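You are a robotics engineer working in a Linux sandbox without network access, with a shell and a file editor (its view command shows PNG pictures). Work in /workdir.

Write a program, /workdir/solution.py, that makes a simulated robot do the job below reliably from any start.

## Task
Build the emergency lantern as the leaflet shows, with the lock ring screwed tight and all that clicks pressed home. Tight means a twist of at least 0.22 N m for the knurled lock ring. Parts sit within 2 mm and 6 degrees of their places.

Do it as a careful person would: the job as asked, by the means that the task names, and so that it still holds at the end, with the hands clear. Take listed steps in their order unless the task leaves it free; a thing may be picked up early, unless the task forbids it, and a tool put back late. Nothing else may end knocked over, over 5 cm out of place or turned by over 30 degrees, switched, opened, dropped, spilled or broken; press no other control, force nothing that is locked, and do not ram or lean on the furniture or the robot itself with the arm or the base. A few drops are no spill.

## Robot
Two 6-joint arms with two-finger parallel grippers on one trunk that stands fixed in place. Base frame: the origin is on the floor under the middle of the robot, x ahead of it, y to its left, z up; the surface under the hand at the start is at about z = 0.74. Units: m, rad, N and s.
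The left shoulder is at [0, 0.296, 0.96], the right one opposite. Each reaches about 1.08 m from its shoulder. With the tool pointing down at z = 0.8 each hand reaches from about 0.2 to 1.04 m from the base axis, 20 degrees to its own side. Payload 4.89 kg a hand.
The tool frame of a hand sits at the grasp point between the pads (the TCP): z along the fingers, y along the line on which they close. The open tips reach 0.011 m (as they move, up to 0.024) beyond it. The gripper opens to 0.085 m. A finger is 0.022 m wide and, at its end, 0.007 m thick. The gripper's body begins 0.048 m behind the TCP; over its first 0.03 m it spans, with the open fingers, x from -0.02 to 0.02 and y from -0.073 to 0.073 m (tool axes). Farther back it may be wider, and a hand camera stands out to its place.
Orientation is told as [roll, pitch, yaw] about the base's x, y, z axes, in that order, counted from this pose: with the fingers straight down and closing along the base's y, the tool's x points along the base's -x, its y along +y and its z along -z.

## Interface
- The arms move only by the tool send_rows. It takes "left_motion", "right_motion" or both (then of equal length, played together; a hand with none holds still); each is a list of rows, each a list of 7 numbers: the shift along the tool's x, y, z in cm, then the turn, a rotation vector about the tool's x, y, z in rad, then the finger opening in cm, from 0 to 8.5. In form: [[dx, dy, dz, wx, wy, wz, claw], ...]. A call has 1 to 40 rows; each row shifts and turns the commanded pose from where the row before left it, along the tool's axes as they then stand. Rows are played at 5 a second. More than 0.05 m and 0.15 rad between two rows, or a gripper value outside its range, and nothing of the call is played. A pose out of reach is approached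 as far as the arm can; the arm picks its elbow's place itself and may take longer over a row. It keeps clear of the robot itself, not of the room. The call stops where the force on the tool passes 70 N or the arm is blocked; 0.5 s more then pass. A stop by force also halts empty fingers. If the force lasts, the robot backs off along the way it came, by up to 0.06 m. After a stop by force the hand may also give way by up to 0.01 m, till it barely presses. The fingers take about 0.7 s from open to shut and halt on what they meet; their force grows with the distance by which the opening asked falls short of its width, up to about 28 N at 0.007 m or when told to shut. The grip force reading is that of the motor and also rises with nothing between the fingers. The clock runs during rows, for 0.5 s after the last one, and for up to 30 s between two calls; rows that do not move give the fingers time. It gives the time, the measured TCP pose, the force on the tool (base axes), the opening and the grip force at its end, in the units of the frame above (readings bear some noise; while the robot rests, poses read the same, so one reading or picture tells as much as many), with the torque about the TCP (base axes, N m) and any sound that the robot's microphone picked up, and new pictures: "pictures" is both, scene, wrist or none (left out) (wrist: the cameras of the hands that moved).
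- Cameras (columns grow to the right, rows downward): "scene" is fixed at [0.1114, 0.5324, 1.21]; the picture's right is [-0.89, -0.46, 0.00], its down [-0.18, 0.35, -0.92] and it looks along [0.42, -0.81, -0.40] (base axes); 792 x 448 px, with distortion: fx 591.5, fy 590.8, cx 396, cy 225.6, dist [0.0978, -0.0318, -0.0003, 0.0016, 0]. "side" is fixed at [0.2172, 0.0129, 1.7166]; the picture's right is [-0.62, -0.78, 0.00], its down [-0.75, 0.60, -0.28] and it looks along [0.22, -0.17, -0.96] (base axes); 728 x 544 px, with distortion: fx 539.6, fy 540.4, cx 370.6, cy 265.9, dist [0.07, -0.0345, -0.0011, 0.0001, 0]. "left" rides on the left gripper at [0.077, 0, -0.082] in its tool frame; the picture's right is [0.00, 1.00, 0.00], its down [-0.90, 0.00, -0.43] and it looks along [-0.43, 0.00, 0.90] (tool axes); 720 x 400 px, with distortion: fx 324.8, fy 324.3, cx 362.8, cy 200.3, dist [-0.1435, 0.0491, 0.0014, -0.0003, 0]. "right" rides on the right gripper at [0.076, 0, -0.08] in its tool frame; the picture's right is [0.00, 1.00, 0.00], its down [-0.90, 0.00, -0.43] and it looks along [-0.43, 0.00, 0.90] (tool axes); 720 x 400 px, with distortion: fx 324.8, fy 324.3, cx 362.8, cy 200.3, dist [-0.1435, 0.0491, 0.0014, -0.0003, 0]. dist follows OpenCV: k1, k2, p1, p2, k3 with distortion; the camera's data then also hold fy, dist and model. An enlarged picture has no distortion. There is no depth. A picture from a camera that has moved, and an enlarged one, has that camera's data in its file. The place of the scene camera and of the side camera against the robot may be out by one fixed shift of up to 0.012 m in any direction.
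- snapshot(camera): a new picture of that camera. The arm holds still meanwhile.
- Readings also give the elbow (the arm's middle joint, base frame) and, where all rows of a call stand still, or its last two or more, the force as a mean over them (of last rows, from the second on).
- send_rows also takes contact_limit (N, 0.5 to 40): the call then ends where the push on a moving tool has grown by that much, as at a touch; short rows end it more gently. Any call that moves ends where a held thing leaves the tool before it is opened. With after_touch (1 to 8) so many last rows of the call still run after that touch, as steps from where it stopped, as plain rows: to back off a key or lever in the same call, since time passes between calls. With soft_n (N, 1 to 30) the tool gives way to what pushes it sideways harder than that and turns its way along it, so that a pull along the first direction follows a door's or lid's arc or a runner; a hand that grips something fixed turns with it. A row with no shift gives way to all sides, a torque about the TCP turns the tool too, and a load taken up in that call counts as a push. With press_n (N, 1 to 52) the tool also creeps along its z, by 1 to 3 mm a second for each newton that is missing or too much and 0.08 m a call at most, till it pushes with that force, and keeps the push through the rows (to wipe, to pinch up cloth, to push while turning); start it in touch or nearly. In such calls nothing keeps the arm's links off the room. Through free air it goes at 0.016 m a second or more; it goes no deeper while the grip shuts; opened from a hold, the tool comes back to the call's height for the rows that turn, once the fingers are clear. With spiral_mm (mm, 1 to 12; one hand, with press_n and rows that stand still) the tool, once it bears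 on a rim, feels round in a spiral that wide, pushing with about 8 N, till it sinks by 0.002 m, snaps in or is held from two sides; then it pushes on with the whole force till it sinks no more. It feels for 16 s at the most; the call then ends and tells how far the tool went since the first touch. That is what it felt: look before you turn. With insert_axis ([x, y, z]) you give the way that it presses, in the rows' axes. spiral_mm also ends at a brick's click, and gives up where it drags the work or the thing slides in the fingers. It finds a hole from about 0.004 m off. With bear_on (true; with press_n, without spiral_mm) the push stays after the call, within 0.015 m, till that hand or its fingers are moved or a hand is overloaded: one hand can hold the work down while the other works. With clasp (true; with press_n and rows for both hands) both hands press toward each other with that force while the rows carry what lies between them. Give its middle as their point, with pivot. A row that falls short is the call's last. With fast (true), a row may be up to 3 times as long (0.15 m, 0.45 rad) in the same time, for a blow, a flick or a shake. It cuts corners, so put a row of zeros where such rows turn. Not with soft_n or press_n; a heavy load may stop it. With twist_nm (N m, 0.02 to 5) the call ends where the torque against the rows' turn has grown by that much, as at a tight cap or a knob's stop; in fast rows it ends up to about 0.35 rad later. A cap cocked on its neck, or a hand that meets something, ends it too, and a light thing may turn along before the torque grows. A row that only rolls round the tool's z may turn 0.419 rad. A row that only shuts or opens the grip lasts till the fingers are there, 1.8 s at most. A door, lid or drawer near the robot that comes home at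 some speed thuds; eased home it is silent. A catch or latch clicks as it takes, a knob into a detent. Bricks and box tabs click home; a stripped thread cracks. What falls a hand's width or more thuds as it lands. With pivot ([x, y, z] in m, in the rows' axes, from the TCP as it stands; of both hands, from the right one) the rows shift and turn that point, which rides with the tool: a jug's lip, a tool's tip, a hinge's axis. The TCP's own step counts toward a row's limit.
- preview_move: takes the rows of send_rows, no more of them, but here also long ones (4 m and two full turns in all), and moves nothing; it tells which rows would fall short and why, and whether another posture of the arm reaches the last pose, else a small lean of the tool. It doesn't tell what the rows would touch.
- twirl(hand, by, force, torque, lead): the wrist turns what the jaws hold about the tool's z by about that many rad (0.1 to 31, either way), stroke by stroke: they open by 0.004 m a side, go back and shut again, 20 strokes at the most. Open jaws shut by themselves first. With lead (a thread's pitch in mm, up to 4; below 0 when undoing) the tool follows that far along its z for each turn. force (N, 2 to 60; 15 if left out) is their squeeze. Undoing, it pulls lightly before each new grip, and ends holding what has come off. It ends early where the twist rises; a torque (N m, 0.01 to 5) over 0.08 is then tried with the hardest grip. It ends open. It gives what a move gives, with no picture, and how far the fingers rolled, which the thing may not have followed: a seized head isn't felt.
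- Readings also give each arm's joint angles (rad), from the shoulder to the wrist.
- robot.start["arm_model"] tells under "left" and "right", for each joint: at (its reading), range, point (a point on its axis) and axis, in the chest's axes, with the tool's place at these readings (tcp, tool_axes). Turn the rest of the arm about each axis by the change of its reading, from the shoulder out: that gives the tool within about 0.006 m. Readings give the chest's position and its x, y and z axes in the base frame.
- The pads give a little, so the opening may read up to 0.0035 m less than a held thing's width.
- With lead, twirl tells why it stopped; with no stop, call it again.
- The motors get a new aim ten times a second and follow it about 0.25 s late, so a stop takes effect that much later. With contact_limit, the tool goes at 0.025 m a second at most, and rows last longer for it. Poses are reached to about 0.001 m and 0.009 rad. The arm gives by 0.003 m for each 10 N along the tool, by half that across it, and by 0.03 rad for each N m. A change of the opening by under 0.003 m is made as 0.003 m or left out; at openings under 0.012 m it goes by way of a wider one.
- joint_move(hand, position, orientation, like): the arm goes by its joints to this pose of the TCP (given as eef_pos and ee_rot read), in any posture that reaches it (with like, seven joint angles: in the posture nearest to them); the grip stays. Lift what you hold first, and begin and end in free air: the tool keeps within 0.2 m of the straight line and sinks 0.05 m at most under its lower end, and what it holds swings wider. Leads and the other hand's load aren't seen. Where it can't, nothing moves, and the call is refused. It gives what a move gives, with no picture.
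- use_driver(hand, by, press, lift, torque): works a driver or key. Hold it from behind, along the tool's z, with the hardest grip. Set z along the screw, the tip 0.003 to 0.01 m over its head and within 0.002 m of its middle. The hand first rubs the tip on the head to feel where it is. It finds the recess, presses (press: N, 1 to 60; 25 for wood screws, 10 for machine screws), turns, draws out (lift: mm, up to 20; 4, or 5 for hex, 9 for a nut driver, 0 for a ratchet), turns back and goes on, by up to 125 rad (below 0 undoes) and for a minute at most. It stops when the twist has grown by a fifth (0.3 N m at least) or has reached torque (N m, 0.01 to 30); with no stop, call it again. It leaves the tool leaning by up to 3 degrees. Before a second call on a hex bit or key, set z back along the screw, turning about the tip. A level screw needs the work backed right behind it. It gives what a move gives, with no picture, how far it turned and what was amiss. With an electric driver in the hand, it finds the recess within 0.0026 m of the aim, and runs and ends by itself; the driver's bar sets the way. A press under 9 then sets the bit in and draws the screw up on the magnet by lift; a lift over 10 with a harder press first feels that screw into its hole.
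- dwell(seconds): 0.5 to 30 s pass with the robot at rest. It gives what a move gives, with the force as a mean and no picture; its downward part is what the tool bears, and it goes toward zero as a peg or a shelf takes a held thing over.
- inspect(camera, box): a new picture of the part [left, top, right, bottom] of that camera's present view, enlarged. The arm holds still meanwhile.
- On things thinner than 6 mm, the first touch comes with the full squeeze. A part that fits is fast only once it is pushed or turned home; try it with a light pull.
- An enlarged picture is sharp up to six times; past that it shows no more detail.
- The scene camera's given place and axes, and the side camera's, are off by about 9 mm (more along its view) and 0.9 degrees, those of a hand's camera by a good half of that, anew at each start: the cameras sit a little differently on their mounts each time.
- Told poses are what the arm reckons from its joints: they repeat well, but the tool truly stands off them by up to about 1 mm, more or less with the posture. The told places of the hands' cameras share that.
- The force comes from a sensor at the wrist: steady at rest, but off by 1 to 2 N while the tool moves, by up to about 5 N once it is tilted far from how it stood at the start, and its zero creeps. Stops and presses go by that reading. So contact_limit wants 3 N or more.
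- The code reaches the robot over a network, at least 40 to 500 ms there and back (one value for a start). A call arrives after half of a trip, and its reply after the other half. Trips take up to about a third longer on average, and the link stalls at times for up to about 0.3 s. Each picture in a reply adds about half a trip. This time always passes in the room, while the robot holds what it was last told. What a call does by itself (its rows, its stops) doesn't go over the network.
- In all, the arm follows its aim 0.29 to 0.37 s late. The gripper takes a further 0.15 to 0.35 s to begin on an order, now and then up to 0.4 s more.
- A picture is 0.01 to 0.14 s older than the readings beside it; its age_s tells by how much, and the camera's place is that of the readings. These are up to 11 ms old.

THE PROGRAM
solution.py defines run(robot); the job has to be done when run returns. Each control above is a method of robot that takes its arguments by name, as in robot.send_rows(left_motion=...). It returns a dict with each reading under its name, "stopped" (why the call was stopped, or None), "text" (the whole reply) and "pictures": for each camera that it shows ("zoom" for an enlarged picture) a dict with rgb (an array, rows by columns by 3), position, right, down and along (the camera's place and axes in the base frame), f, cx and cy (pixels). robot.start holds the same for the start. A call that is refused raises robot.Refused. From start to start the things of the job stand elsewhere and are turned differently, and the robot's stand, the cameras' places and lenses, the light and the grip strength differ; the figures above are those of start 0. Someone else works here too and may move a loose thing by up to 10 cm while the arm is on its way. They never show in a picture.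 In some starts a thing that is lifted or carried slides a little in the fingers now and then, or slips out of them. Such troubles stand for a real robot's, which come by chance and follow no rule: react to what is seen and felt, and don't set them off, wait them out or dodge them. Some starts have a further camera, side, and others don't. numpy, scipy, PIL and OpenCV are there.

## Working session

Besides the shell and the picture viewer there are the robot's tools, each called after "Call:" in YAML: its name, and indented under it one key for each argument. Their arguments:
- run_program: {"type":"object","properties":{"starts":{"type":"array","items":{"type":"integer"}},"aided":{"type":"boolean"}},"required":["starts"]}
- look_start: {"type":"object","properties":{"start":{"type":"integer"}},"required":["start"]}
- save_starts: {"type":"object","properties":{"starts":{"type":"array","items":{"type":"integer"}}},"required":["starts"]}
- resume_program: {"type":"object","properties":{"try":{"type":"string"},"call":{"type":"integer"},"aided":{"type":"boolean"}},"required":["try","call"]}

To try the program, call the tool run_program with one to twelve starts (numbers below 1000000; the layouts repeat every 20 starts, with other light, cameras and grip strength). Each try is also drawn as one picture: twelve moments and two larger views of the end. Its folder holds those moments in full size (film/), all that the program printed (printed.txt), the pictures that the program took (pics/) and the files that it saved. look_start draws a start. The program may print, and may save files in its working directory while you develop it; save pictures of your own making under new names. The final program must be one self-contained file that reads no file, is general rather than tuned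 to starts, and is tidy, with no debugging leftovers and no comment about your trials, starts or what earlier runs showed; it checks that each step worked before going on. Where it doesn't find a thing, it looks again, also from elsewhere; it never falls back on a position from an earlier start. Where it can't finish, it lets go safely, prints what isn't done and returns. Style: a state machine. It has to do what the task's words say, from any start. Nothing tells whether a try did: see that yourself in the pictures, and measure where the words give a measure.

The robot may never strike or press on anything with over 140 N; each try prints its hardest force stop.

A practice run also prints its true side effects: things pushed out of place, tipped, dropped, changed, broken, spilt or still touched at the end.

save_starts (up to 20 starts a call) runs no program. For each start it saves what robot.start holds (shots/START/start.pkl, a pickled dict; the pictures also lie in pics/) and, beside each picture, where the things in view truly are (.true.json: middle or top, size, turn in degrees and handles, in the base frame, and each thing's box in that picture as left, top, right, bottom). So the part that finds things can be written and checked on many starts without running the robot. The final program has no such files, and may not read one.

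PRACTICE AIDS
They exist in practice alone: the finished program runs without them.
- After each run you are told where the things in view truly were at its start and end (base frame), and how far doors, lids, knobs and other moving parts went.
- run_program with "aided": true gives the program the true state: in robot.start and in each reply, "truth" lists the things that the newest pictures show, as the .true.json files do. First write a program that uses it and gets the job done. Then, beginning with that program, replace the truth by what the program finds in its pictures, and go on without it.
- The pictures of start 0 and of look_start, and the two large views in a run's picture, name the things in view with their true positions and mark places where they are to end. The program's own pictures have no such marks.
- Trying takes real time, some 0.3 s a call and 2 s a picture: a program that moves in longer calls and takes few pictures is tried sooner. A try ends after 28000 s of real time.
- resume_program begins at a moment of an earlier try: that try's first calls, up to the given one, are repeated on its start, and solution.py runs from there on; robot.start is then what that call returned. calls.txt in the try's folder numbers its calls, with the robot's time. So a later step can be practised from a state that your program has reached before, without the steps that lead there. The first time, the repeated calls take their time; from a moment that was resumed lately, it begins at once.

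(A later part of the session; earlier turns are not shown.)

```bash
cd /workdir; cat src/e_bench.py; cat src/g_machine.py
```

```text
# ---------------------------------------------------------------- the bench

class Bench:
    """What is known to stand where."""

    def __init__(self):
        self.boards, self.poses, self.built = [], {}, []

    @property
    def gap(self):
        """The middle of the strip of table between the boards."""
        return (self.boards[0][:3, 3] + self.boards[1][:3, 3]) / 2

    def things(self, *without):
        return [(PARTS[name].mesh, T) for name, T in self.poses.items() if name not in without] + list(zip(STANDS, self.boards))

    def group(self, name):
        """The parts that move together with this one."""
        return self.built if name in self.built else [name]

    def put(self, name, T):
        change = T @ inverse(self.poses.setdefault(name, T))
        for member in self.group(name):
            self.poses[member] = change @ self.poses[member]

    def seat(self, part):
        return self.poses[part.host] @ part.seat if part.host else self.work_spot(part)

    def seated(self, part, T):
        seat = self.seat(part)
        return norm(apply(T, part.middle) - apply(seat, part.middle)) < 2.5 * MM and part.same_way(T, seat, 0.1)

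    def work_spot(self, part):
        """Where the lantern is built: on the table between the boards, clear of loose parts."""
        terrain, points = Terrain(self, part.name), part.mesh.cloud(8 * MM)
        spots = [self.gap + [x, y, 0] for x in (-0.07, -0.05, -0.09, -0.02, 0.02) for y in (0.01, -0.015, 0.035)]
        return pose(max(spots, key=lambda spot: sum(terrain.room(points + spot, margin).min() > -MM for margin in (4, 12, 22))))


@lru_cache(None)
def hand_points(narrow_mm, wide_mm):
    """Points on the finger ends, close together, and on the rest of the hand, as it goes from one opening to another."""
    fine = np.vstack([gripper_mesh(opening).cloud(3 * MM) for opening in {narrow_mm, wide_mm}])
    coarse, limit = gripper_mesh(wide_mm).cloud(8 * MM), tip_of(wide_mm * MM) - 30 * MM
    return np.float32(fine[fine[:, 2] > limit]), np.float32(coarse[coarse[:, 2] <= limit])


class Terrain:
    """How high everything stands, as a map, with the leaflet, the cloth and the wall as places to keep out of."""

    def __init__(self, bench, *without):
        right = bench.boards[0][:3, 3]
        self.corner = right[:2] + [-0.45, -0.3]
        x, y = np.ogrid[-0.45:0.45:MM, -0.3:0.9:MM]
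        leaflet = np.minimum((x - 0.195) * 2.1, 0.27) * ((y > -0.03) & (y < 0.48))
        cloth = np.minimum(2 * np.minimum(y - 0.62, x + 0.06), 0.14)
        self.heights = np.float32(TABLE + np.maximum(np.maximum(leaflet, cloth), y < -0.243))
        self.wall = right[1] - 0.243
        drawn = np.zeros_like(self.heights)
        faces = np.concatenate([apply(T, mesh.points)[mesh.quads[mesh.normals @ T[2, :3] > 0.05]]
                                for mesh, T in bench.things(*without) + [(BOARD.mesh, T) for T in bench.boards]])
        for face in faces[np.argsort(faces[..., 2].max(1))]:
            cv2.fillConvexPoly(drawn, np.int32((face[:, 1::-1] - self.corner[::-1]) / MM * 16), float(face[:, 2].max()), shift=4)
        self.heights = np.maximum(self.heights, drawn)
        self.widened = {0: self.heights}

    def room(self, points, margin_mm):
        """How far points are above whatever stands within a margin of them."""
        if margin_mm not in self.widened:
            form = cv2.MORPH_ELLIPSE if margin_mm < 8 else cv2.MORPH_RECT
            self.widened[margin_mm] = cv2.dilate(self.heights, cv2.getStructuringElement(form, (2 * margin_mm + 1,) * 2))
        i, j = (np.clip(((points[..., k] - float(self.corner[k])) / MM + 0.5).astype(np.int32), 0, self.heights.shape[k] - 1) for k in (0, 1))
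        return points[..., 2] - self.widened[margin_mm][i, j]

    def clears(self, tools, points, margin_mm, over):
        """For each tool pose, whether the points of the hand keep clear."""
        tools = np.float32(tools)
        return self.room(points @ tools[:, :3, :3].transpose(0, 2, 1) + tools[:, None, :3, 3], margin_mm).min(1) > over

    def reachable(self, arm, tools, reserve=1):
        """For each tool pose, whether the arm gets there with its links clear; a goal wants more reserve than a path."""
        _, spare, links = arm.posture(tools)
        from_other_hand = norm(np.minimum(links - arm.rest[:3, 3] * [1, -1, 1], [np.inf, np.inf, 0])).min(-1)
        return (spare > 0.04 + 0.11 * reserve) & (self.room(links, 40).min(-1) > 0.04 + 0.01 * reserve) \
            & (links[..., 1].min(-1) > self.wall + 0.062 + 0.003 * reserve) & (from_other_hand > 0.14 + 0.03 * reserve)

    def passable(self, arm, tools, margin_mm, reserve=1):
        """For each tool pose, whether the arm and the hand, with what it holds, have room there."""
        points = np.vstack([gripper_mesh(round(opening / MM)).cloud(8 * MM) for opening in {arm.width, arm.opening}] + [arm.load])
        return self.reachable(arm, tools, reserve) & self.clears(tools, points, margin_mm, margin_mm * MM)

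    def route(self, arm, goal):
        """Way points to a goal: straight if that is free, else up, over and down."""
        start = arm.tool

        def free(a, b, margin_mm, floor=0.):
            tools = np.array([a] + arm.line(a, b, 0.015, 0.1))
            lowest = (tools[:, 2, :3] @ np.vstack([arm.load, [0, 0, 0.025]]).T).min(1) + tools[:, 2, 3]
            return lowest.min() > floor and self.passable(arm, tools, margin_mm, 0).all()

        def drawn_in(T, height, pull):
            toward = unit((arm.base - T[:3, 3]) * [1, 1, 0]) + [0, 0.5 * (T[1, 3] < self.wall + 0.2), 0]
            return pose([*(T[:3, 3] + pull * toward)[:2], max(height, T[2, 3])], T[:3, :3])

        # Long moves stay higher than any loose part, which may have been put somewhere else meanwhile.
        floor = TABLE + 0.07 if apart(start, goal)[0] > 0.1 else 0
        if free(start, goal, 10, floor):
            return [goal]
        for pull in (0, 0.04, 0.08, 0.14, 0.2):
            for height in np.arange(min(start[2, 3], goal[2, 3]), 1.16, 0.025):
                ups = [[raised(T, 0.5 * max(height - T[2, 3], 0)), drawn_in(T, height, pull)] for T in (start, goal)]
                if free(ups[0][1], ups[1][1], 15, floor) and (pull == 0 or all(free(*pair, 4) for pair in ups)):
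                    return (ups[0] + ups[1][::-1] if pull else [ups[0][1], ups[1][1]]) + [goal]
        raise Trouble('there is no free way for the arm')


def way_out(tool):
    """Upward, as nearly as the hand can go without brushing what lies between its fingers."""
    return unit(UP - tool[..., :3, 1] * tool[..., 2:3, 1])


@dataclass
class Plan:
    arm: Arm
    grip: np.ndarray  # the tool's pose in the part's frame
    width: float
    gap: float  # between each pad and the part as the hand comes down
    origin: np.ndarray  # the part's pose where the hand takes it
    place: np.ndarray  # and where it lets go
    room: float  # how far each pad may back off there
    purpose: str  # 'fit' it in its seat, lay it down to 'regrip' it, or just 'shift' it out of a corner
    cost: float


class Holds:
    """All grips on a part at one pose, and what each would cost each arm; a cost is a lower bound until it is checked."""
    CLEARANCES = (2.5, 1, 0.7, 1), (4, 2, 1.2, 0.3), (7, 4, 2, 0)  # gap, margin beside, margin below, cost

    def __init__(self, terrain, arms, grips, widths, ways, rise):
        self.terrain, self.tools, self.widths = terrain, ways[:, None] @ grips, widths
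        tilt = np.arccos(np.clip(-self.tools[..., 2, 2], -1, 1))
        left = (tilt < np.radians(62)) & (abs(self.tools[..., 2, 1]) < 0.45)
        for width in np.unique(self.widths):
            chosen = left & (self.widths == width)
            corners = np.unique(gripper_mesh(round(width / MM)).points, axis=0)
            left[chosen] = terrain.clears(self.tools[chosen], np.float32(corners), 1, 0.7 * MM)
        self.costs, self.gaps = np.full((len(arms), *left.shape), np.inf), np.zeros(left.shape)
        tools = self.tools[left]
        for costs, arm in zip(self.costs, arms):
            angles = arm.posture(tools)[0]
            strain = 1.5 * tilt[left] ** 2 + 0.8 * ramp(angles[:, 2], 0.8, 0.3) + 0.01 * angles[:, 5] ** 2
            costs[left] = np.where(terrain.reachable(arm, tools) & terrain.reachable(arm, raised(tools, rise)), strain, np.inf)

    @property
    def bounds(self):
        """For each arm and grip, the cost with the part the best way round."""
        return self.costs.min(1)

    def check(self, arms, grips):
        """Works out the room for the best way round of these grips; returns whether that was known of all."""
        ways = self.costs[arms, :, grips].argmin(1)
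        ways, grips = np.unique([ways, grips], axis=1)
        ways, grips = (index[self.gaps[ways, grips] == 0] for index in (ways, grips))
        for width in np.unique(self.widths[grips]):
            chosen = self.widths[grips] == width
            tools, extra, gaps = self.tools[ways[chosen], grips[chosen]], np.full(chosen.sum(), np.inf), np.full(chosen.sum(), -1.)
            left = np.arange(len(tools))
            for gap, beside, below, cost in self.CLEARANCES:
                fingers, body = hand_points(round(width / MM), round(width / MM + 2 * gap))
                for back in (0, 0.02):
                    left = left[self.terrain.clears(shifted(tools[left], back * way_out(tools[left])), fingers, beside, below * MM)]
                left = left[self.terrain.clears(tools[left], body, beside + 3, below * MM + MM)]
                extra[left], gaps[left] = cost, gap * MM
            self.costs[:, ways[chosen], grips[chosen]] += extra
            self.gaps[ways[chosen], grips[chosen]] = gaps
        return not len(grips)

    def chosen(self, arm, grip):
        way = self.costs[arm, :, grip].argmin()
        return self.tools[way, grip], self.gaps[way, grip]


class Planner:
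    """Chooses an arm and a grip that suit both where a part lies and where it is to go."""
    DETOUR = 3  # the cost of setting the part down on the way

    def __init__(self, bench, arms, part):
        self.bench, self.arms, self.part = bench, arms, part
        self.terrain = Terrain(bench, part.name)
        (self.grips, self.widths, self.flaws), self.ways = part.grips, part.symmetries

    def holds(self, T, rise=0.07):
        return Holds(self.terrain, self.arms, self.grips, self.widths, T @ self.ways, rise)

    def free_spots(self, count):
        """Level places to set the part down, with room all round, between the boards if possible."""
        x, y = np.mgrid[-0.15:0.12:0.01, -0.33:0.33:0.01]
        spots = self.bench.gap + np.column_stack([x.ravel(), y.ravel(), 0 * x.ravel()])
        spots[:, 2] -= self.terrain.room(spots, 0)
        rim = np.vstack([circle(share * (self.part.mesh.radius + 5 * MM), n=24) for share in (0.35, 0.7, 1)]) @ np.eye(2, 3)
        spots = spots[(abs(self.terrain.room(spots[:, None] + rim, 2)).max(1) < MM) & (spots[:, 2] < BOARD_TOP + MM)]
        room = sum(self.terrain.room(spots, margin) > -8 * MM for margin in (25, 35, 45, 60, 75)) - 6 * norm(spots - self.bench.gap)
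        chosen = []
        for spot in spots[np.argsort(-room)]:
            if len(chosen) < count and all(norm(spot - other) > 0.1 for other in chosen):
                chosen.append(spot)
        return chosen

    def bounds(self, here, there):
        return here.bounds + there.bounds + self.flaws

    def between(self, here, there, purpose):
        """The cheapest plan with a grip that has room at both ends, or None."""
        while True:
            total = self.bounds(here, there)
            best = np.argsort(total, axis=None)[:min(40, np.isfinite(total).sum())]
            if not len(best):
                return None
            arms, grips = np.unravel_index(best, total.shape)
            if all([end.check(arms[:1], grips[:1]) for end in (here, there)]):
                (tool, gap), (goal, room) = (end.chosen(arms[0], grips[0]) for end in (here, there))
                origin = self.bench.poses[self.part.name]
                grip = inverse(origin) @ tool
                return Plan(self.arms[arms[0]], grip, self.widths[grips[0]], gap, origin, goal @ inverse(grip), room, purpose, total.min())
            here.check(arms, grips)
            there.check(arms, grips)

    def cost(self, here, there):
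        plan = self.between(here, there, 'regrip')
        return plan.cost if plan else np.inf

    def plan(self, shifted_before=False):
        """The first move of the cheapest way to the seat, by way of up to two other places, or None."""
        part, here = self.part, self.holds(self.bench.poses[self.part.name])
        end = self.holds(self.bench.seat(part), part.entry + 0.04)
        plans = [plan for plan in [self.between(here, end, 'fit')] if plan]
        if all(plan.cost > 6.5 for plan in plans):
            turns = [lying(side, k * np.pi / 4) for side in part.stands for k in range(1 if (part.ways, side) == (ROUND, 'bottom') else 8)]
            stops = [self.holds(part.placed(spot, R)) for spot in self.free_spots(3) for R in turns]
            onward = [self.DETOUR + self.cost(stop, end) for stop in stops]
            for stop, rest in zip(stops, onward):
                plan = self.between(here, stop, 'regrip')
                if plan:
                    further = [self.DETOUR + self.bounds(stop, other).min() + last
                               for other, last in zip(stops, onward) if last < rest - self.DETOUR]
                    plan.cost += min([rest] + further)
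                    plans.append(plan)
        plans = [plan for plan in plans if plan.cost < np.inf] or self.shifts(shifted_before)
        return min(plans, key=lambda plan: plan.cost, default=None)

    def shifts(self, tipping):
        """Plans that take the part to a free spot, and leave it on the same side or tip it as far toward upright as can be."""
        part, T = self.part, self.bench.poses[self.part.name]
        (self.grips, self.widths, self.flaws), self.ways = part.pinches(T) or part.grips, np.eye(4)[None]
        here, spots, plans = self.holds(T), self.free_spots(2), []
        turns = [part.level(T), T[:3, :3]]
        if tipping:
            axis = unit(T[:3, np.argmin(abs(T[2, :3]))] * [1, 1, 0])
            tipped = [turn(angle * turn(k * np.pi / 4 * UP) @ axis) @ T[:3, :3] for k in range(8) for angle in (0.8, 1.4, 1.75, 2.05)]
            turns = sorted(tipped, key=lambda R: -R[2, 2])[:12] + turns
        for R, spot, yaw in product(turns, spots, (0, 2, 4)):
            plans.append(self.between(here, self.holds(part.placed(spot, turn(yaw * UP) @ R)), 'shift'))
            if plans[-1] and tipping:
                plans[-1].cost -= 10 * R[2, 2]
        return [plan for plan in plans if plan]


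# ---------------------------------------------------------------- the job

class Job:
    """The state machine. Each state is a method that returns the next state."""
    PATIENCE = 9  # how often a state may be entered for the sake of one part

    def __init__(self, robot):
        self.shop = Handling(robot)
        self.bench = self.shop.bench
        self.part, self.plan, self.way, self.attempts = None, None, None, 0
        self.visits, self.trouble, self.shifted = Counter(), None, False

    def run(self, state):
        while state:
            self.visits[state.__name__, self.part] += 1
            if self.visits[state.__name__, self.part] > self.PATIENCE:
                state = self.finish
            try:
                state = state()
            except (Trouble, ValueError, LookupError, cv2.error) as trouble:
                print(f'{state.__name__}: {trouble}')
                self.trouble, state = trouble, self.recover

    def calibrate(self):
        for arm in (self.shop.left, self.shop.right):
            self.shop.calibrate(arm)
        return self.survey

    def survey(self):
        self.shop.find_boards()
        self.shop.survey()
        return self.choose

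    def choose(self):
        self.shifted = False
        self.part = next((part for name, part in PARTS.items() if name not in self.bench.built), None)
        if self.part is None:
            return self.finish
        return self.locate if self.part.name in self.bench.poses else self.find

    def find(self):
        self.shop.find(self.part)
        return self.locate

    def locate(self):
        plan = self.planned()
        self.shop.locate(plan.arm if plan else self.shop.nearest(self.bench.poses[self.part.name][:3, 3]), self.part)
        return self.pick

    def planned(self):
        return Planner(self.bench, self.shop.arms, self.part).plan(self.shifted)

    def pick(self):
        self.plan, self.attempts = self.planned(), 0
        if not self.plan:
            raise Trouble(f'no grip takes the {self.part.name} to its seat')
        note('plan', self.plan)
        self.way = inverse(self.bench.seat(self.part)) @ self.plan.place
        self.shop.link.latched = False
        self.shop.pick(self.part, self.plan)
        return self.deliver

    def deliver(self):
        self.attempts += 1
        if self.attempts > 3:
            self.plan.place, self.plan.room, self.plan.purpose = self.plan.origin, self.plan.gap, 'shift'
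        return self.insert if self.plan.purpose == 'fit' and self.part.host else self.set_down

    def set_down(self):
        self.shop.set_down(self.plan)
        self.shifted = self.plan.purpose == 'shift' and self.plan.place is not self.plan.origin
        return {'fit': self.found_base, 'regrip': self.locate, 'shift': self.find}[self.plan.purpose]

    def found_base(self):
        """The chassis stands where the lantern is to be built."""
        self.shop.locate(self.plan.arm, self.part)
        T = self.bench.poses[self.part.name]
        lean, yaw = lean_and_yaw(T[:3, :3])
        if norm(lean) > 0.05 or apart(T, self.plan.place)[0] > 0.02:
            raise Trouble('the chassis does not stand in its place')
        self.bench.poses[self.part.name] = pose([*T[:2, 3], TABLE], turn(yaw * UP))
        self.bench.built.append(self.part.name)
        return self.choose

    def insert(self):
        self.shop.insert(self.plan, self.way)
        self.bench.built.append(self.part.name)
        return self.fasten

    def fasten(self):
        if self.part.press:
            self.shop.press(self.part)
        elif self.part.name == 'ring':
            self.shop.screw(self.part)
        return self.verify

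    def verify(self):
        self.shop.verify(self.plan.arm, self.part)
        return self.choose

    def recover(self):
        """Gets the hands out of the way, and decides what to look for or to do again."""
        shop, bench, part = self.shop, self.bench, self.part
        if part is None:
            return self.calibrate
        missing = self.trouble.part if isinstance(self.trouble, Missing) else None
        for arm in shop.arms:
            if arm.part and (arm.slipped or arm.part is missing):
                shop.unload(arm)
            if not arm.part and not arm.opening:
                arm.set_opening(arm.width + 5 * MM)
            if not Terrain(bench).passable(arm, arm.tool[None], 10, 0)[0]:
                shop.withdraw(arm)
        return self.find_lantern if missing not in (None, part) or part.name in bench.built else self.resume

    def find_lantern(self):
        self.shop.find_lantern()
        return self.resume

    def resume(self):
        if self.shop.holder:
            return self.deliver
        if self.part.name not in self.bench.built:
            return self.find
        return self.fasten if self.visits['fasten', self.part] < 2 else self.examine

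    def examine(self):
        """A part that has failed its checks twice is taken out again, unless a closer look shows it in its seat."""
        part = self.part
        self.bench.built.remove(part.name)
        self.shop.locate(self.plan.arm, part)
        if not self.bench.seated(part, self.bench.poses[part.name]):
            return self.pick
        print(f'The {part.name} looks seated, but has not passed its checks.')
        self.bench.built.append(part.name)
        return self.choose

    def finish(self):
        """Lets go of whatever is still held, clears the hands away, and tells what is left undone."""
        shop = self.shop
        try:
            if shop.holder:
                self.plan.place, self.plan.room, self.plan.purpose = self.plan.origin, self.plan.gap, 'shift'
                shop.set_down(self.plan)
            for arm in shop.arms if self.bench.boards else ():
                shop.park(arm)
        except Trouble as trouble:
            print(f'finish: {trouble}')
        undone = list(PARTS)[list(PARTS).index(self.part.name):] if self.part else [] if self.bench.built else list(PARTS)
        print('Not fitted: ' + ', '.join(undone) if undone else 'The lantern is built.')


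def run(robot):
    job = Job(robot)
    job.run(job.calibrate)
```

```bash
cd /workdir; cat src/f_workshop.py
```

```text
# ---------------------------------------------------------------- moving and looking

class Workshop:
    """Takes the hands from place to place, looks at things, and keeps the bench up to date."""
    SEEN = 0.4  # the score from which a part counts as found

    def __init__(self, robot):
        self.link, self.bench = Link(robot), Bench()
        self.arms = self.right, self.left = Arm(self.link, 'right'), Arm(self.link, 'left')

    @property
    def holder(self):
        return next((arm for arm in self.arms if arm.part), None)

    def nearest(self, point):
        return min(self.arms, key=lambda arm: norm(arm.base - point))

    def park(self, arm):
        if apart(arm.tool, arm.rest)[0] > 0.02:
            arm.glide(*Terrain(self.bench).route(arm, arm.rest))

    def travel(self, arm, goal):
        self.park(self.left if arm is self.right else self.right)
        arm.glide(*Terrain(self.bench).route(arm, goal))

    def over(self, arm, tool, way, least):
        """The first pose with room all round on the way out from a pose."""
        tools = np.array([shifted(tool, distance * way) for distance in np.arange(least, 0.17, 0.005)])
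        terrain = Terrain(self.bench)
        return tools[np.argmax(terrain.passable(arm, tools, 12, 0) * 2 + terrain.passable(arm, tools, 3, 0))]

    def withdraw(self, arm):
        arm.glide(self.over(arm, arm.tool, UP if arm.part else way_out(arm.tool), 0.02), step=0.015)

    def overview(self, arm, x, y, yaw):
        """A picture from high over the table, for when nothing is known of it yet."""
        arm.glide(raised(arm.tool, max(0, 1.1 - arm.tool[2, 3])), hand_down([x, y, 1.13], yaw * arm.side))
        return arm.picture(box=[0, 0, 720, 400])

    def calibrate(self, arm):
        """Fits the hand's camera to its finger pads, with the table behind them."""
        attempts = []
        for y, yaw in product((-0.33, -0.22, -0.27) if arm is self.right else (0.1, 0.2, 0), (0, 0.6)):
            arm.camera = Camera()
            arm.camera.balance(self.overview(arm, 0.46, y, yaw).rgb)
            boxes = [170, 190, 570, 400], [110, 220, 340, 400], [400, 220, 630, 400]
            attempts.append((arm.camera.calibrate([arm.picture(box=box) for box in boxes]), arm.camera))
            note('calibrated', arm.name, f'{attempts[-1][0]:.2f}')
            if attempts[-1][0] > 0.72:
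                break
        support, arm.camera = max(attempts, key=first)
        if support < 0.5:
            raise Trouble(f'the {arm.name} camera does not show its fingers clearly')

    def find_boards(self):
        views = [arm.picture(box=[0, 0, 720, 400]) for arm in self.arms]
        for x, yaw in ((0.56, 0), (0.4, 0), (0.5, -0.6), (None, None)):
            self.bench.boards = boards_in(views)
            if self.bench.boards:
                return
            if x:
                views += [self.overview(self.left, x, 0.1, yaw), self.overview(self.right, x, -0.3, yaw)]
        raise Trouble('the parts boards are nowhere to be seen')

    def scan(self, arm, centre, yaws):
        """Pictures of the table round a point, from two or more sides."""
        views, terrain = [], Terrain(self.bench)
        for yaw in yaws:
            ahead = turn(yaw * UP)[:, 0]
            tools = np.array([hand_down(centre - (0.093 + short) * ahead + [0, aside, 0.259], yaw)
                              for aside in (0, 0.03, 0.06, 0.1) for short in (0, 0.04, 0.08)])
            fine = terrain.passable(arm, tools, 15)
            if fine.any():
                self.travel(arm, tools[np.argmax(fine)])
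                views += [arm.picture(centre + distance * ahead + 0.01 * UP, 0.23) for distance in (-0.095, 0.085)]
        return views

    def survey(self):
        """Notes where the parts lie."""
        bench = self.bench
        right, middle, left = bench.boards[0][:3, 3], bench.gap, bench.boards[1][:3, 3]
        views = self.scan(self.right, right, (0, -1.57)) + self.scan(self.right, middle, (-0.6, 1)) + self.scan(self.left, left, (0, 1.57))
        bench.boards = [Search(BOARD, views, []).fitted(T, (8, 4, 2, 1), [0.01, 0.01, 0.5 * MM, 0.001, 0.001, 0.05])[1] for T in bench.boards]
        for name in EASIEST_FIRST:
            centre = right if name in LAMP_PARTS else middle if name == 'chassis' else left
            score, T = self.search(PARTS[name], views).within(centre[:2] - [0.19, 0.21], centre[:2] + [0.18, 0.21], PARTS[name].rests)
            note('survey', name, score, T, [])
            if score > 0.6 * self.SEEN:
                bench.poses[name] = T

    def search(self, part, views, *without):
        return Search(part, views, self.bench.things(part.name, *without))

    def areas(self, part):
        """Yields (views, low corner, high corner): round the place where a part was last seen, then all over the bench."""
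        bench = self.bench
        last = bench.poses[part.name][:3, 3] * [1, 1, 0] + TABLE * UP if part.name in bench.poses else bench.gap
        for centre, reach in ((last, 0.14), *((bench.gap + [0, y, 0], 0.21) for y in (0, -0.22, 0.22))):
            arm = self.holder or self.nearest(centre)
            yield self.scan(arm, centre, np.array([-0.7, 0.2, 1.2]) * arm.side), centre[:2] - reach, centre[:2] + reach

    def sighted(self, part, views, low, high):
        """The best (score, T) of a loose part in an area: lying as usual, lying any other way, or lying on the lantern."""
        bench, search, found = self.bench, self.search(part, views), (0, None)
        tops = [bench.poses[name][2, 3] + height for name, height in (('chassis', 0.016), ('deck', 0.012)) if name in bench.built]
        tries = [(low, high, part.rests), (low, high, tuple(side for side in SIDES if side not in part.rests))]
        tries += [(*(bench.poses['chassis'][:2, 3] + [[-0.07], [0.07]]), tuple(SIDES), top) for top in tops[-1:]]
        for where in tries:
            if found[0] < 1.5 * self.SEEN:
                found = max(found, search.within(*where), key=first)
        note('find', part.name, *found, views)
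        return found

    def gone(self, part, views):
        """Whether the views show that a part is no longer where it was."""
        search, T = self.search(part, views), self.bench.poses[part.name]
        length = edge_support(part.mesh, T, search.showing(T), search.blockers)[2]
        return length > 6 * part.mesh.radius and search.fitted(T)[0] < 0.6 * self.SEEN

    def find(self, part):
        """Looks for a loose part, and for any others that turn out to have been knocked or moved."""
        bench = self.bench
        for views, low, high in self.areas(part):
            loose = [PARTS[name] for name in bench.poses if name not in bench.built + [part.name]]
            moved = {other: bench.poses.pop(other.name) for other in [other for other in loose if self.gone(other, views)]}
            score, T = self.sighted(part, views, low, high)
            if score > self.SEEN:
                bench.poses[part.name] = T
            for other, before in moved.items():
                support, now = self.sighted(other, views, before[:2, 3] - 0.1, before[:2, 3] + 0.1)
                bench.poses[other.name] = now if support > self.SEEN else before
            if score > self.SEEN:
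                return
        raise Trouble(f'the {part.name} is nowhere to be seen')

    def find_lantern(self):
        """Looks for what is built so far, by its outermost large part."""
        bench = self.bench
        part = PARTS['shell' if 'shell' in bench.built else 'chassis']
        before, shape = bench.poses[part.name], CASE if 'deck' in bench.built else part
        for views, low, high in self.areas(part):
            score, T = self.search(shape, views, *bench.built).within(low, high, ('bottom',), before[2, 3])
            note('lantern', part.name, score, T, views)
            if score > 0.5 * self.SEEN:
                yaw = lean_and_yaw(before[:3, :3])[1]
                yaw += wrapped(2 * (lean_and_yaw(T[:3, :3])[1] - yaw)) / 2
                bench.put(part.name, pose([*apply(T, shape.middle)[:2], before[2, 3]], turn(yaw * UP)))
                return self.refit(part, views)
        raise Trouble('the lantern is nowhere to be seen')

    def viewpoints(self, arm, part, count):
        """Poses from which the hand's camera sees a part close up, from sides as different as can be."""
        point, radius = apply(self.bench.poses[part.name], part.mesh.middle), part.mesh.radius
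        options = list(product(np.arange(12) * np.pi / 6, (0.35, 0), (0, 0.04, 0.09), (0, -0.07, 0.07)))
        tools = np.array([hand_down(point, yaw) @ pose(R=turn([0, -lean, 0])) @ pose([0, aside, -0.055 - radius - back])
                          for yaw, lean, back, aside in options])
        rays = unit((tools @ arm.camera.mount)[:, :3, 3] - point)
        sight = Terrain(self.bench, part.name).room(point + rays[:, None] * np.arange(radius, 0.15, 0.005)[:, None], 2)
        costs = np.array([0.5 * (0.35 - lean) + 4 * back + 2 * abs(aside) for _, lean, back, aside in options]) + (sight.min(1) < 0)
        costs[~Terrain(self.bench).passable(arm, tools, 15)] = np.inf
        chosen = []
        for _ in range(count):
            best = np.argmin(costs + 1.5 * np.max(rays @ rays[chosen].T, axis=1, initial=0))
            if costs[best] < np.inf:
                chosen.append(best)
                costs[best] = np.inf
        rolls = arm.posture(tools)[0][:, 5]
        return tools[sorted(chosen, key=lambda k: -abs(rolls[k] - rolls[chosen].min()))]

    def picture_of(self, arm, part):
        T = arm.carried if part is arm.part else self.bench.poses[part.name]
        return arm.picture(apply(T, part.mesh.middle), 0.025 + 1.7 * part.mesh.radius)

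    def locate(self, arm, part):
        """Looks at a loose part from three sides and notes how it lies."""
        views = []
        for tool in self.viewpoints(arm, part, 3):
            self.travel(arm, tool)
            views.append(self.picture_of(arm, part))
        search = self.search(part, views)
        score, T = search.polished(search.fitted(self.bench.poses[part.name], (4, 2, 1, 0.6)), tuple(SIDES))
        note('locate', part.name, score, T, views)
        if score < self.SEEN:
            raise Missing(part)
        self.bench.poses[part.name] = T

    def refit(self, part, views):
        """Notes where a part is now, which may have shifted and turned a little, but has not tipped."""
        search = self.search(part, views)
        score, T = search.fitted(self.bench.poses[part.name], (3, 1.5, 0.8, 0.5), (3 * MM, 3 * MM, 0.7 * MM, 1e-4, 1e-4, 0.04))
        note('refit', part.name, score, T, views, self.bench.poses[part.name])
        note('outline', f'{search.outline(T):.2f}')
        if search.outline(T) < self.SEEN:
            raise Missing(part)
        self.bench.put(part.name, T)

    def confirm(self, arm, part):
        """Makes sure with one more picture that nobody has moved a loose part since it was located."""
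        search, before = self.search(part, [self.picture_of(arm, part)]), self.bench.poses[part.name]
        score, T = search.fitted(before, (2, 1, 0.5), (2 * MM, 2 * MM, 0.01 * MM, 1e-4, 1e-4, 0.01))
        note('refit', part.name, score, T, search.views, before)
        note('outline', f'{search.outline(T):.2f}')
        if search.outline(T) < 0.5 or norm(apply(T, part.middle) - apply(before, part.middle)) > 2.5 * MM:
            raise Missing(part)

    def outlook(self, arm, hover, host):
        """A pose near hover, with the hand turned the same way, from which the fingers hide little of the host."""
        aside = unit(hover[:3, 1] * [1, 1, 0])
        ahead, T = np.cross(UP, aside), self.bench.poses[host.name]
        tools = np.array([shifted(hover, 0.05 * UP + x * ahead + y * aside) for y in (0, -0.06, 0.06) for x in (-0.03, 0.02, -0.07, 0.06)])
        tools, shown = [*tools[Terrain(self.bench).passable(arm, tools, 12)], hover], []
        for view in map(arm.preview, tools):
            edges = Edges(view, host.mesh, T, view.hand + self.bench.things(host.name), 150)
            normals = edges.normals[edges.outline]
            shown.append(np.linalg.eigvalsh(normals.T @ normals)[0] * edges.spacing / view.scale(T[:3, 3]))
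        note('shown', f'{(np.array(shown) / MM).round().astype(int)}')
        return tools[np.argmax(np.array(shown) >= 0.6 * max(shown))]

    def check_grip(self, arm, closely=False):
        """Looks at how the part sits between the fingers; returns whether it has slid."""
        part = arm.part
        view = self.picture_of(arm, part)
        move = arm.imprint.follow(view, self.bench.things())
        if move is not None:
            arm.grip = arm.grip @ inverse(move)
        if move is not None or closely:
            search, frame, slack = self.search(part, [view]), view.tool @ pose(0.012 * UP), (0.12 * MM, 0.15 * MM, 0.08 * MM, 0.002, 0.003, 0.002)
            fits = [search.judged(fit(part.mesh, shifted(arm.carried, off * MM * view.pose[:3, 1]), [view], frame, slack,
                                      np.array([1, 0.6, 0.4]) * MM, search.blockers)) for off in (0, -1, 1)]
            score, T = max((fits[0][0] + 0.2, fits[0][1]), *fits[1:], key=first)
            note('grip', part.name, score, T, [view], arm.carried, frame)
            arm.grip = inverse(T) @ view.tool
        note('held', part.name, 0, arm.carried, [] if closely or move is not None else [view])
        return move is not None


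class Handling(Workshop):
    """Picks parts up, sets them down and fits them."""
    HOME = 2.3 * MM  # how far over its seat a part may feel to be and still count as home
    TIGHT = 0.3  # the least twist that the ring has to stand, in N m: what is asked, and the thread's friction

    def pick(self, part, plan):
        arm = plan.arm
        arm.opening = min(plan.width + 2 * plan.gap, WIDE_OPEN)
        tool = plan.origin @ plan.grip
        way = way_out(tool)
        self.travel(arm, self.over(arm, tool, way, 0.03))
        self.confirm(arm, part)
        arm.aim(shifted(tool, (norm((arm.tool - tool)[:3, 3]) - 8 * MM) * way))
        arm.feel(tool, 5, 4 * MM)
        note('reach', tool, arm)
        if norm((arm.tool - tool)[:3, 3]) > 3 * MM:
            raise Trouble(f'the fingers met something on the way to the {part.name}')
        off = twist(inverse(tool) @ arm.tool) * [1, 0, 1, 0, 1, 0]
        arm.set_opening(0)
        note('closed', tool, arm)
        narrowest = part.size.min() if plan.purpose == 'shift' else plan.width
        if not narrowest - 4 * MM < arm.width < plan.width + 1.5 * MM:
            raise Trouble(f'the fingers did not close on the {part.name}')
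        arm.part, arm.grip, arm.span = part, plan.grip @ pose(off[:3], turn(off[3:])), arm.width
        del self.bench.poses[part.name]
        view = self.picture_of(arm, part)
        note('taken', part.name, 0, arm.carried, [view])
        arm.imprint = Imprint(view, (part.mesh, arm.carried), self.search(part, [view]).blockers(view))
        arm.feel(raised(arm.aimed, 0.015), 15, 3 * MM)
        arm.glide(self.over(arm, arm.tool, UP, 0.02))
        self.check_grip(arm, closely=plan.purpose != 'shift')

    def unload(self, arm):
        """Notes that the hand holds its part no longer."""
        self.bench.poses[arm.part.name], arm.part = arm.carried, None

    def release(self, arm, room):
        self.unload(arm)
        arm.set_opening(arm.width + 2 * room)
        self.withdraw(arm)

    def set_down(self, plan):
        arm = plan.arm
        self.travel(arm, self.over(arm, plan.place @ arm.grip, UP, 0.03))
        self.check_grip(arm)
        arm.aim(raised(plan.place @ arm.grip, 12 * MM))
        arm.feel(raised(plan.place @ arm.grip, -4 * MM), 3, MM)
        note('down', plan.place @ arm.grip, arm)
        self.release(arm, plan.room)

    def push(self, arm, level, force):
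        """Pushes straight down with that force; returns how far above a level the hand comes to rest."""
        arm.feel(raised(arm.aimed, level - arm.aimed[2, 3] - 3 * MM - 0.4 * MM * force), force, 1.5 * MM)
        note('push', raised(arm.aimed, level - arm.aimed[2, 3]), arm, force)
        return arm.tool[2, 3] - level

    def insert(self, plan, way):
        """Puts the part in the hand into its seat, turned that way round."""
        arm, part = plan.arm, plan.arm.part
        host = PARTS[part.host]

        def goal(height=0.):
            return raised(self.bench.seat(part) @ way @ arm.grip, height)

        hover = self.over(arm, goal(), UP, part.entry + 0.02)
        self.travel(arm, self.outlook(arm, hover, host))
        self.refit(host, [self.picture_of(arm, host)])
        self.check_grip(arm)
        self.travel(arm, goal(hover[2, 3] - goal()[2, 3]))
        for _ in range(3):
            arm.aim(goal(part.entry + 4 * MM))
            if not self.check_grip(arm):
                break
        note('aim', goal(), arm)
        level, captive = goal()[2, 3] + part.loose, np.clip((part.entry - part.loose) / 2, self.HOME, 4 * MM)
        proud = self.push(arm, level, 5)
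        if proud > MM:
            proud = self.push(arm, level, 10)
        # A part wedged on the lead-in slips in as the hand gives way sideways; one on the rim has to feel for the hole.
        for limit, rows, means in ((self.HOME, 10, dict(soft_n=1.5)), (captive, 2, dict(spiral_mm=3))):
            if proud > limit and not self.link.latched:
                arm.send([np.zeros(6)] * rows, press_n=11, insert_axis=(-arm.tool[2, :3]).tolist(), **means)
                note('spiral' if rows == 2 else 'soft', goal(), arm, 11)
                proud = self.push(arm, level, 4)
        if proud > captive and not self.link.latched:
            raise Trouble(f'the {part.name} does not go into its seat')
        self.release(arm, plan.room)
        self.bench.poses[part.name] = self.bench.seat(part) @ way

    def handiest(self, options):
        """Of lists of tool poses, one that an arm reaches in full, and that arm."""
        terrain = Terrain(self.bench)
        found = [(abs(arm.posture(tools)[0][:, 5]).max() + 5 * apart(arm.tool, tools[0])[0], arm, tools)
                 for tools in options for arm in self.arms if terrain.reachable(arm, np.vstack([tools, raised(tools, 0.06)])).all()]
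        if not found:
            raise Trouble('no hand gets at the lantern')
        return min(found, key=first)[1:]

    def press(self, part):
        """Presses on a part with the finger tips until it has clicked and sinks no further."""
        height, opening = np.array(part.press) * MM
        seat, terrain = self.bench.seat(part), Terrain(self.bench, part.name)
        fingers, body = hand_points(round(opening / MM), round(opening / MM))
        yaws = np.arange(4) * np.pi / 2 if opening == 0 else (0, np.pi)
        for aside in np.array([0, 3, 6]) * MM * np.sign(part.seat[0, 3]):
            tools = np.array([seat @ hand_down([aside, 0, height + tip_of(opening)], yaw) for yaw in yaws])
            tools = tools[terrain.clears(raised(tools, 2 * MM), fingers, 2, 0) & terrain.clears(tools, body, 3, MM)]
            if len(tools):
                break
        arm, (tool,) = self.handiest(tools[:, None])
        arm.opening = opening
        self.travel(arm, self.over(arm, tool, UP, part.loose + 0.02))
        for attempt, force in enumerate((22, 22, 26, 28, 34, 36, None)):
            arm.aim(raised(tool, part.loose + 5 * MM))
            proud = self.push(arm, tool[2, 3], 4)
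            if not force or not -self.HOME < proud < part.loose + self.HOME + MM or self.link.latched and proud < self.HOME:
                break
            if attempt % 2 and not opening:
                # Giving way sideways lets a part that is wedged on the lead-in of its socket slip to the middle.
                arm.send([np.zeros(6)] * 10, press_n=force, soft_n=1.5)
                note('soft', tool, arm, force)
                arm.glide(raised(arm.tool, 2 * MM), step=0.004)
            else:
                self.push(arm, tool[2, 3], force)
        self.withdraw(arm)
        if abs(proud) > self.HOME or not self.link.latched:
            raise Trouble(f'the {part.name} does not click home')

    def screw(self, ring):
        """Turns the ring down in strokes that miss the fuse holder, bearing on it so that the lantern stays put."""
        seat, width, stroke = self.bench.seat(ring), ring.size[0], 1.4
        sweeps = [np.array([seat @ hand_down((5 * MM + tip_of(width)) * UP, middle + share * stroke) for share in (0.5, 0, -0.5)])
                  for middle in (0, np.pi)]
        arm, (start, _, _) = self.handiest(sweeps)
        arm.opening = width + 10 * MM
        self.travel(arm, self.over(arm, start, UP, 0.03))
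        arm.aim(raised(start, 0.02))
        if arm.feel(start, 5, 4 * MM):
            raise Trouble('the fingers met something on the way to the ring')
        for _ in range(18):
            arm.aim(start)
            zero = arm.reading('moment')[2]
            arm.set_opening(0)
            if abs(arm.width - width) > 3.5 * MM:
                raise Trouble('the fingers did not close on the ring')
            arm.send([np.zeros(6)] * 3, press_n=12)
            arm.send([[0, 0, 0, 0, 0, stroke / 20]] * 20, press_n=12, twist_nm=0.15)
            # A stop by twist turns the hand back a little, so the last degrees go in short steps without one.
            most = 0
            for _ in range(10):
                note('stroke', start, arm, round(arm.reading('moment')[2] - zero, 2))
                now = arm.reading('moment')[2] - zero
                slipping, most = now < most > self.TIGHT, max(most, now)
                if slipping or now > 1.25 * self.TIGHT or apart(arm.tool, start)[1] > stroke - 0.05:
                    break
                arm.send([[0, 0, 0, 0, 0, 0.02]] * 2 + [np.zeros(6)] * 2, press_n=11)
            arm.set_opening(width + 10 * MM)
            if most > self.TIGHT:
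                return self.withdraw(arm)
        raise Trouble('the ring does not get tight')

    def verify(self, arm, part):
        """Looks from two sides at whether a part sits in its seat."""
        host = PARTS[part.host]
        views, wide, arm.opening = [], [], WIDE_OPEN
        for tool in self.viewpoints(arm, part, 2):
            self.travel(arm, tool)
            views.append(self.picture_of(arm, part))
            wide.append(self.picture_of(arm, host))
        self.refit(host, wide)
        expected, search = self.bench.poses[part.name], self.search(part, views)
        score, T = search.fitted(expected, (1.5, 1, 0.6), np.repeat([0.6 * MM, 0.01], 3))
        note('seated', part.name, score, T, views, expected)
        note('outline', f'{search.outline(T):.2f}')
        score, T = max((score + 0.15, T), *(search.fitted(raised(expected, rise), (4, 2, 1, 0.5)) for rise in (0, 5 * MM)), key=first)
        note('free', part.name, score, T, [], expected)
        if search.outline(T) < self.SEEN or not self.bench.seated(part, T):
            raise Trouble(f'the {part.name} does not sit in its seat')
```

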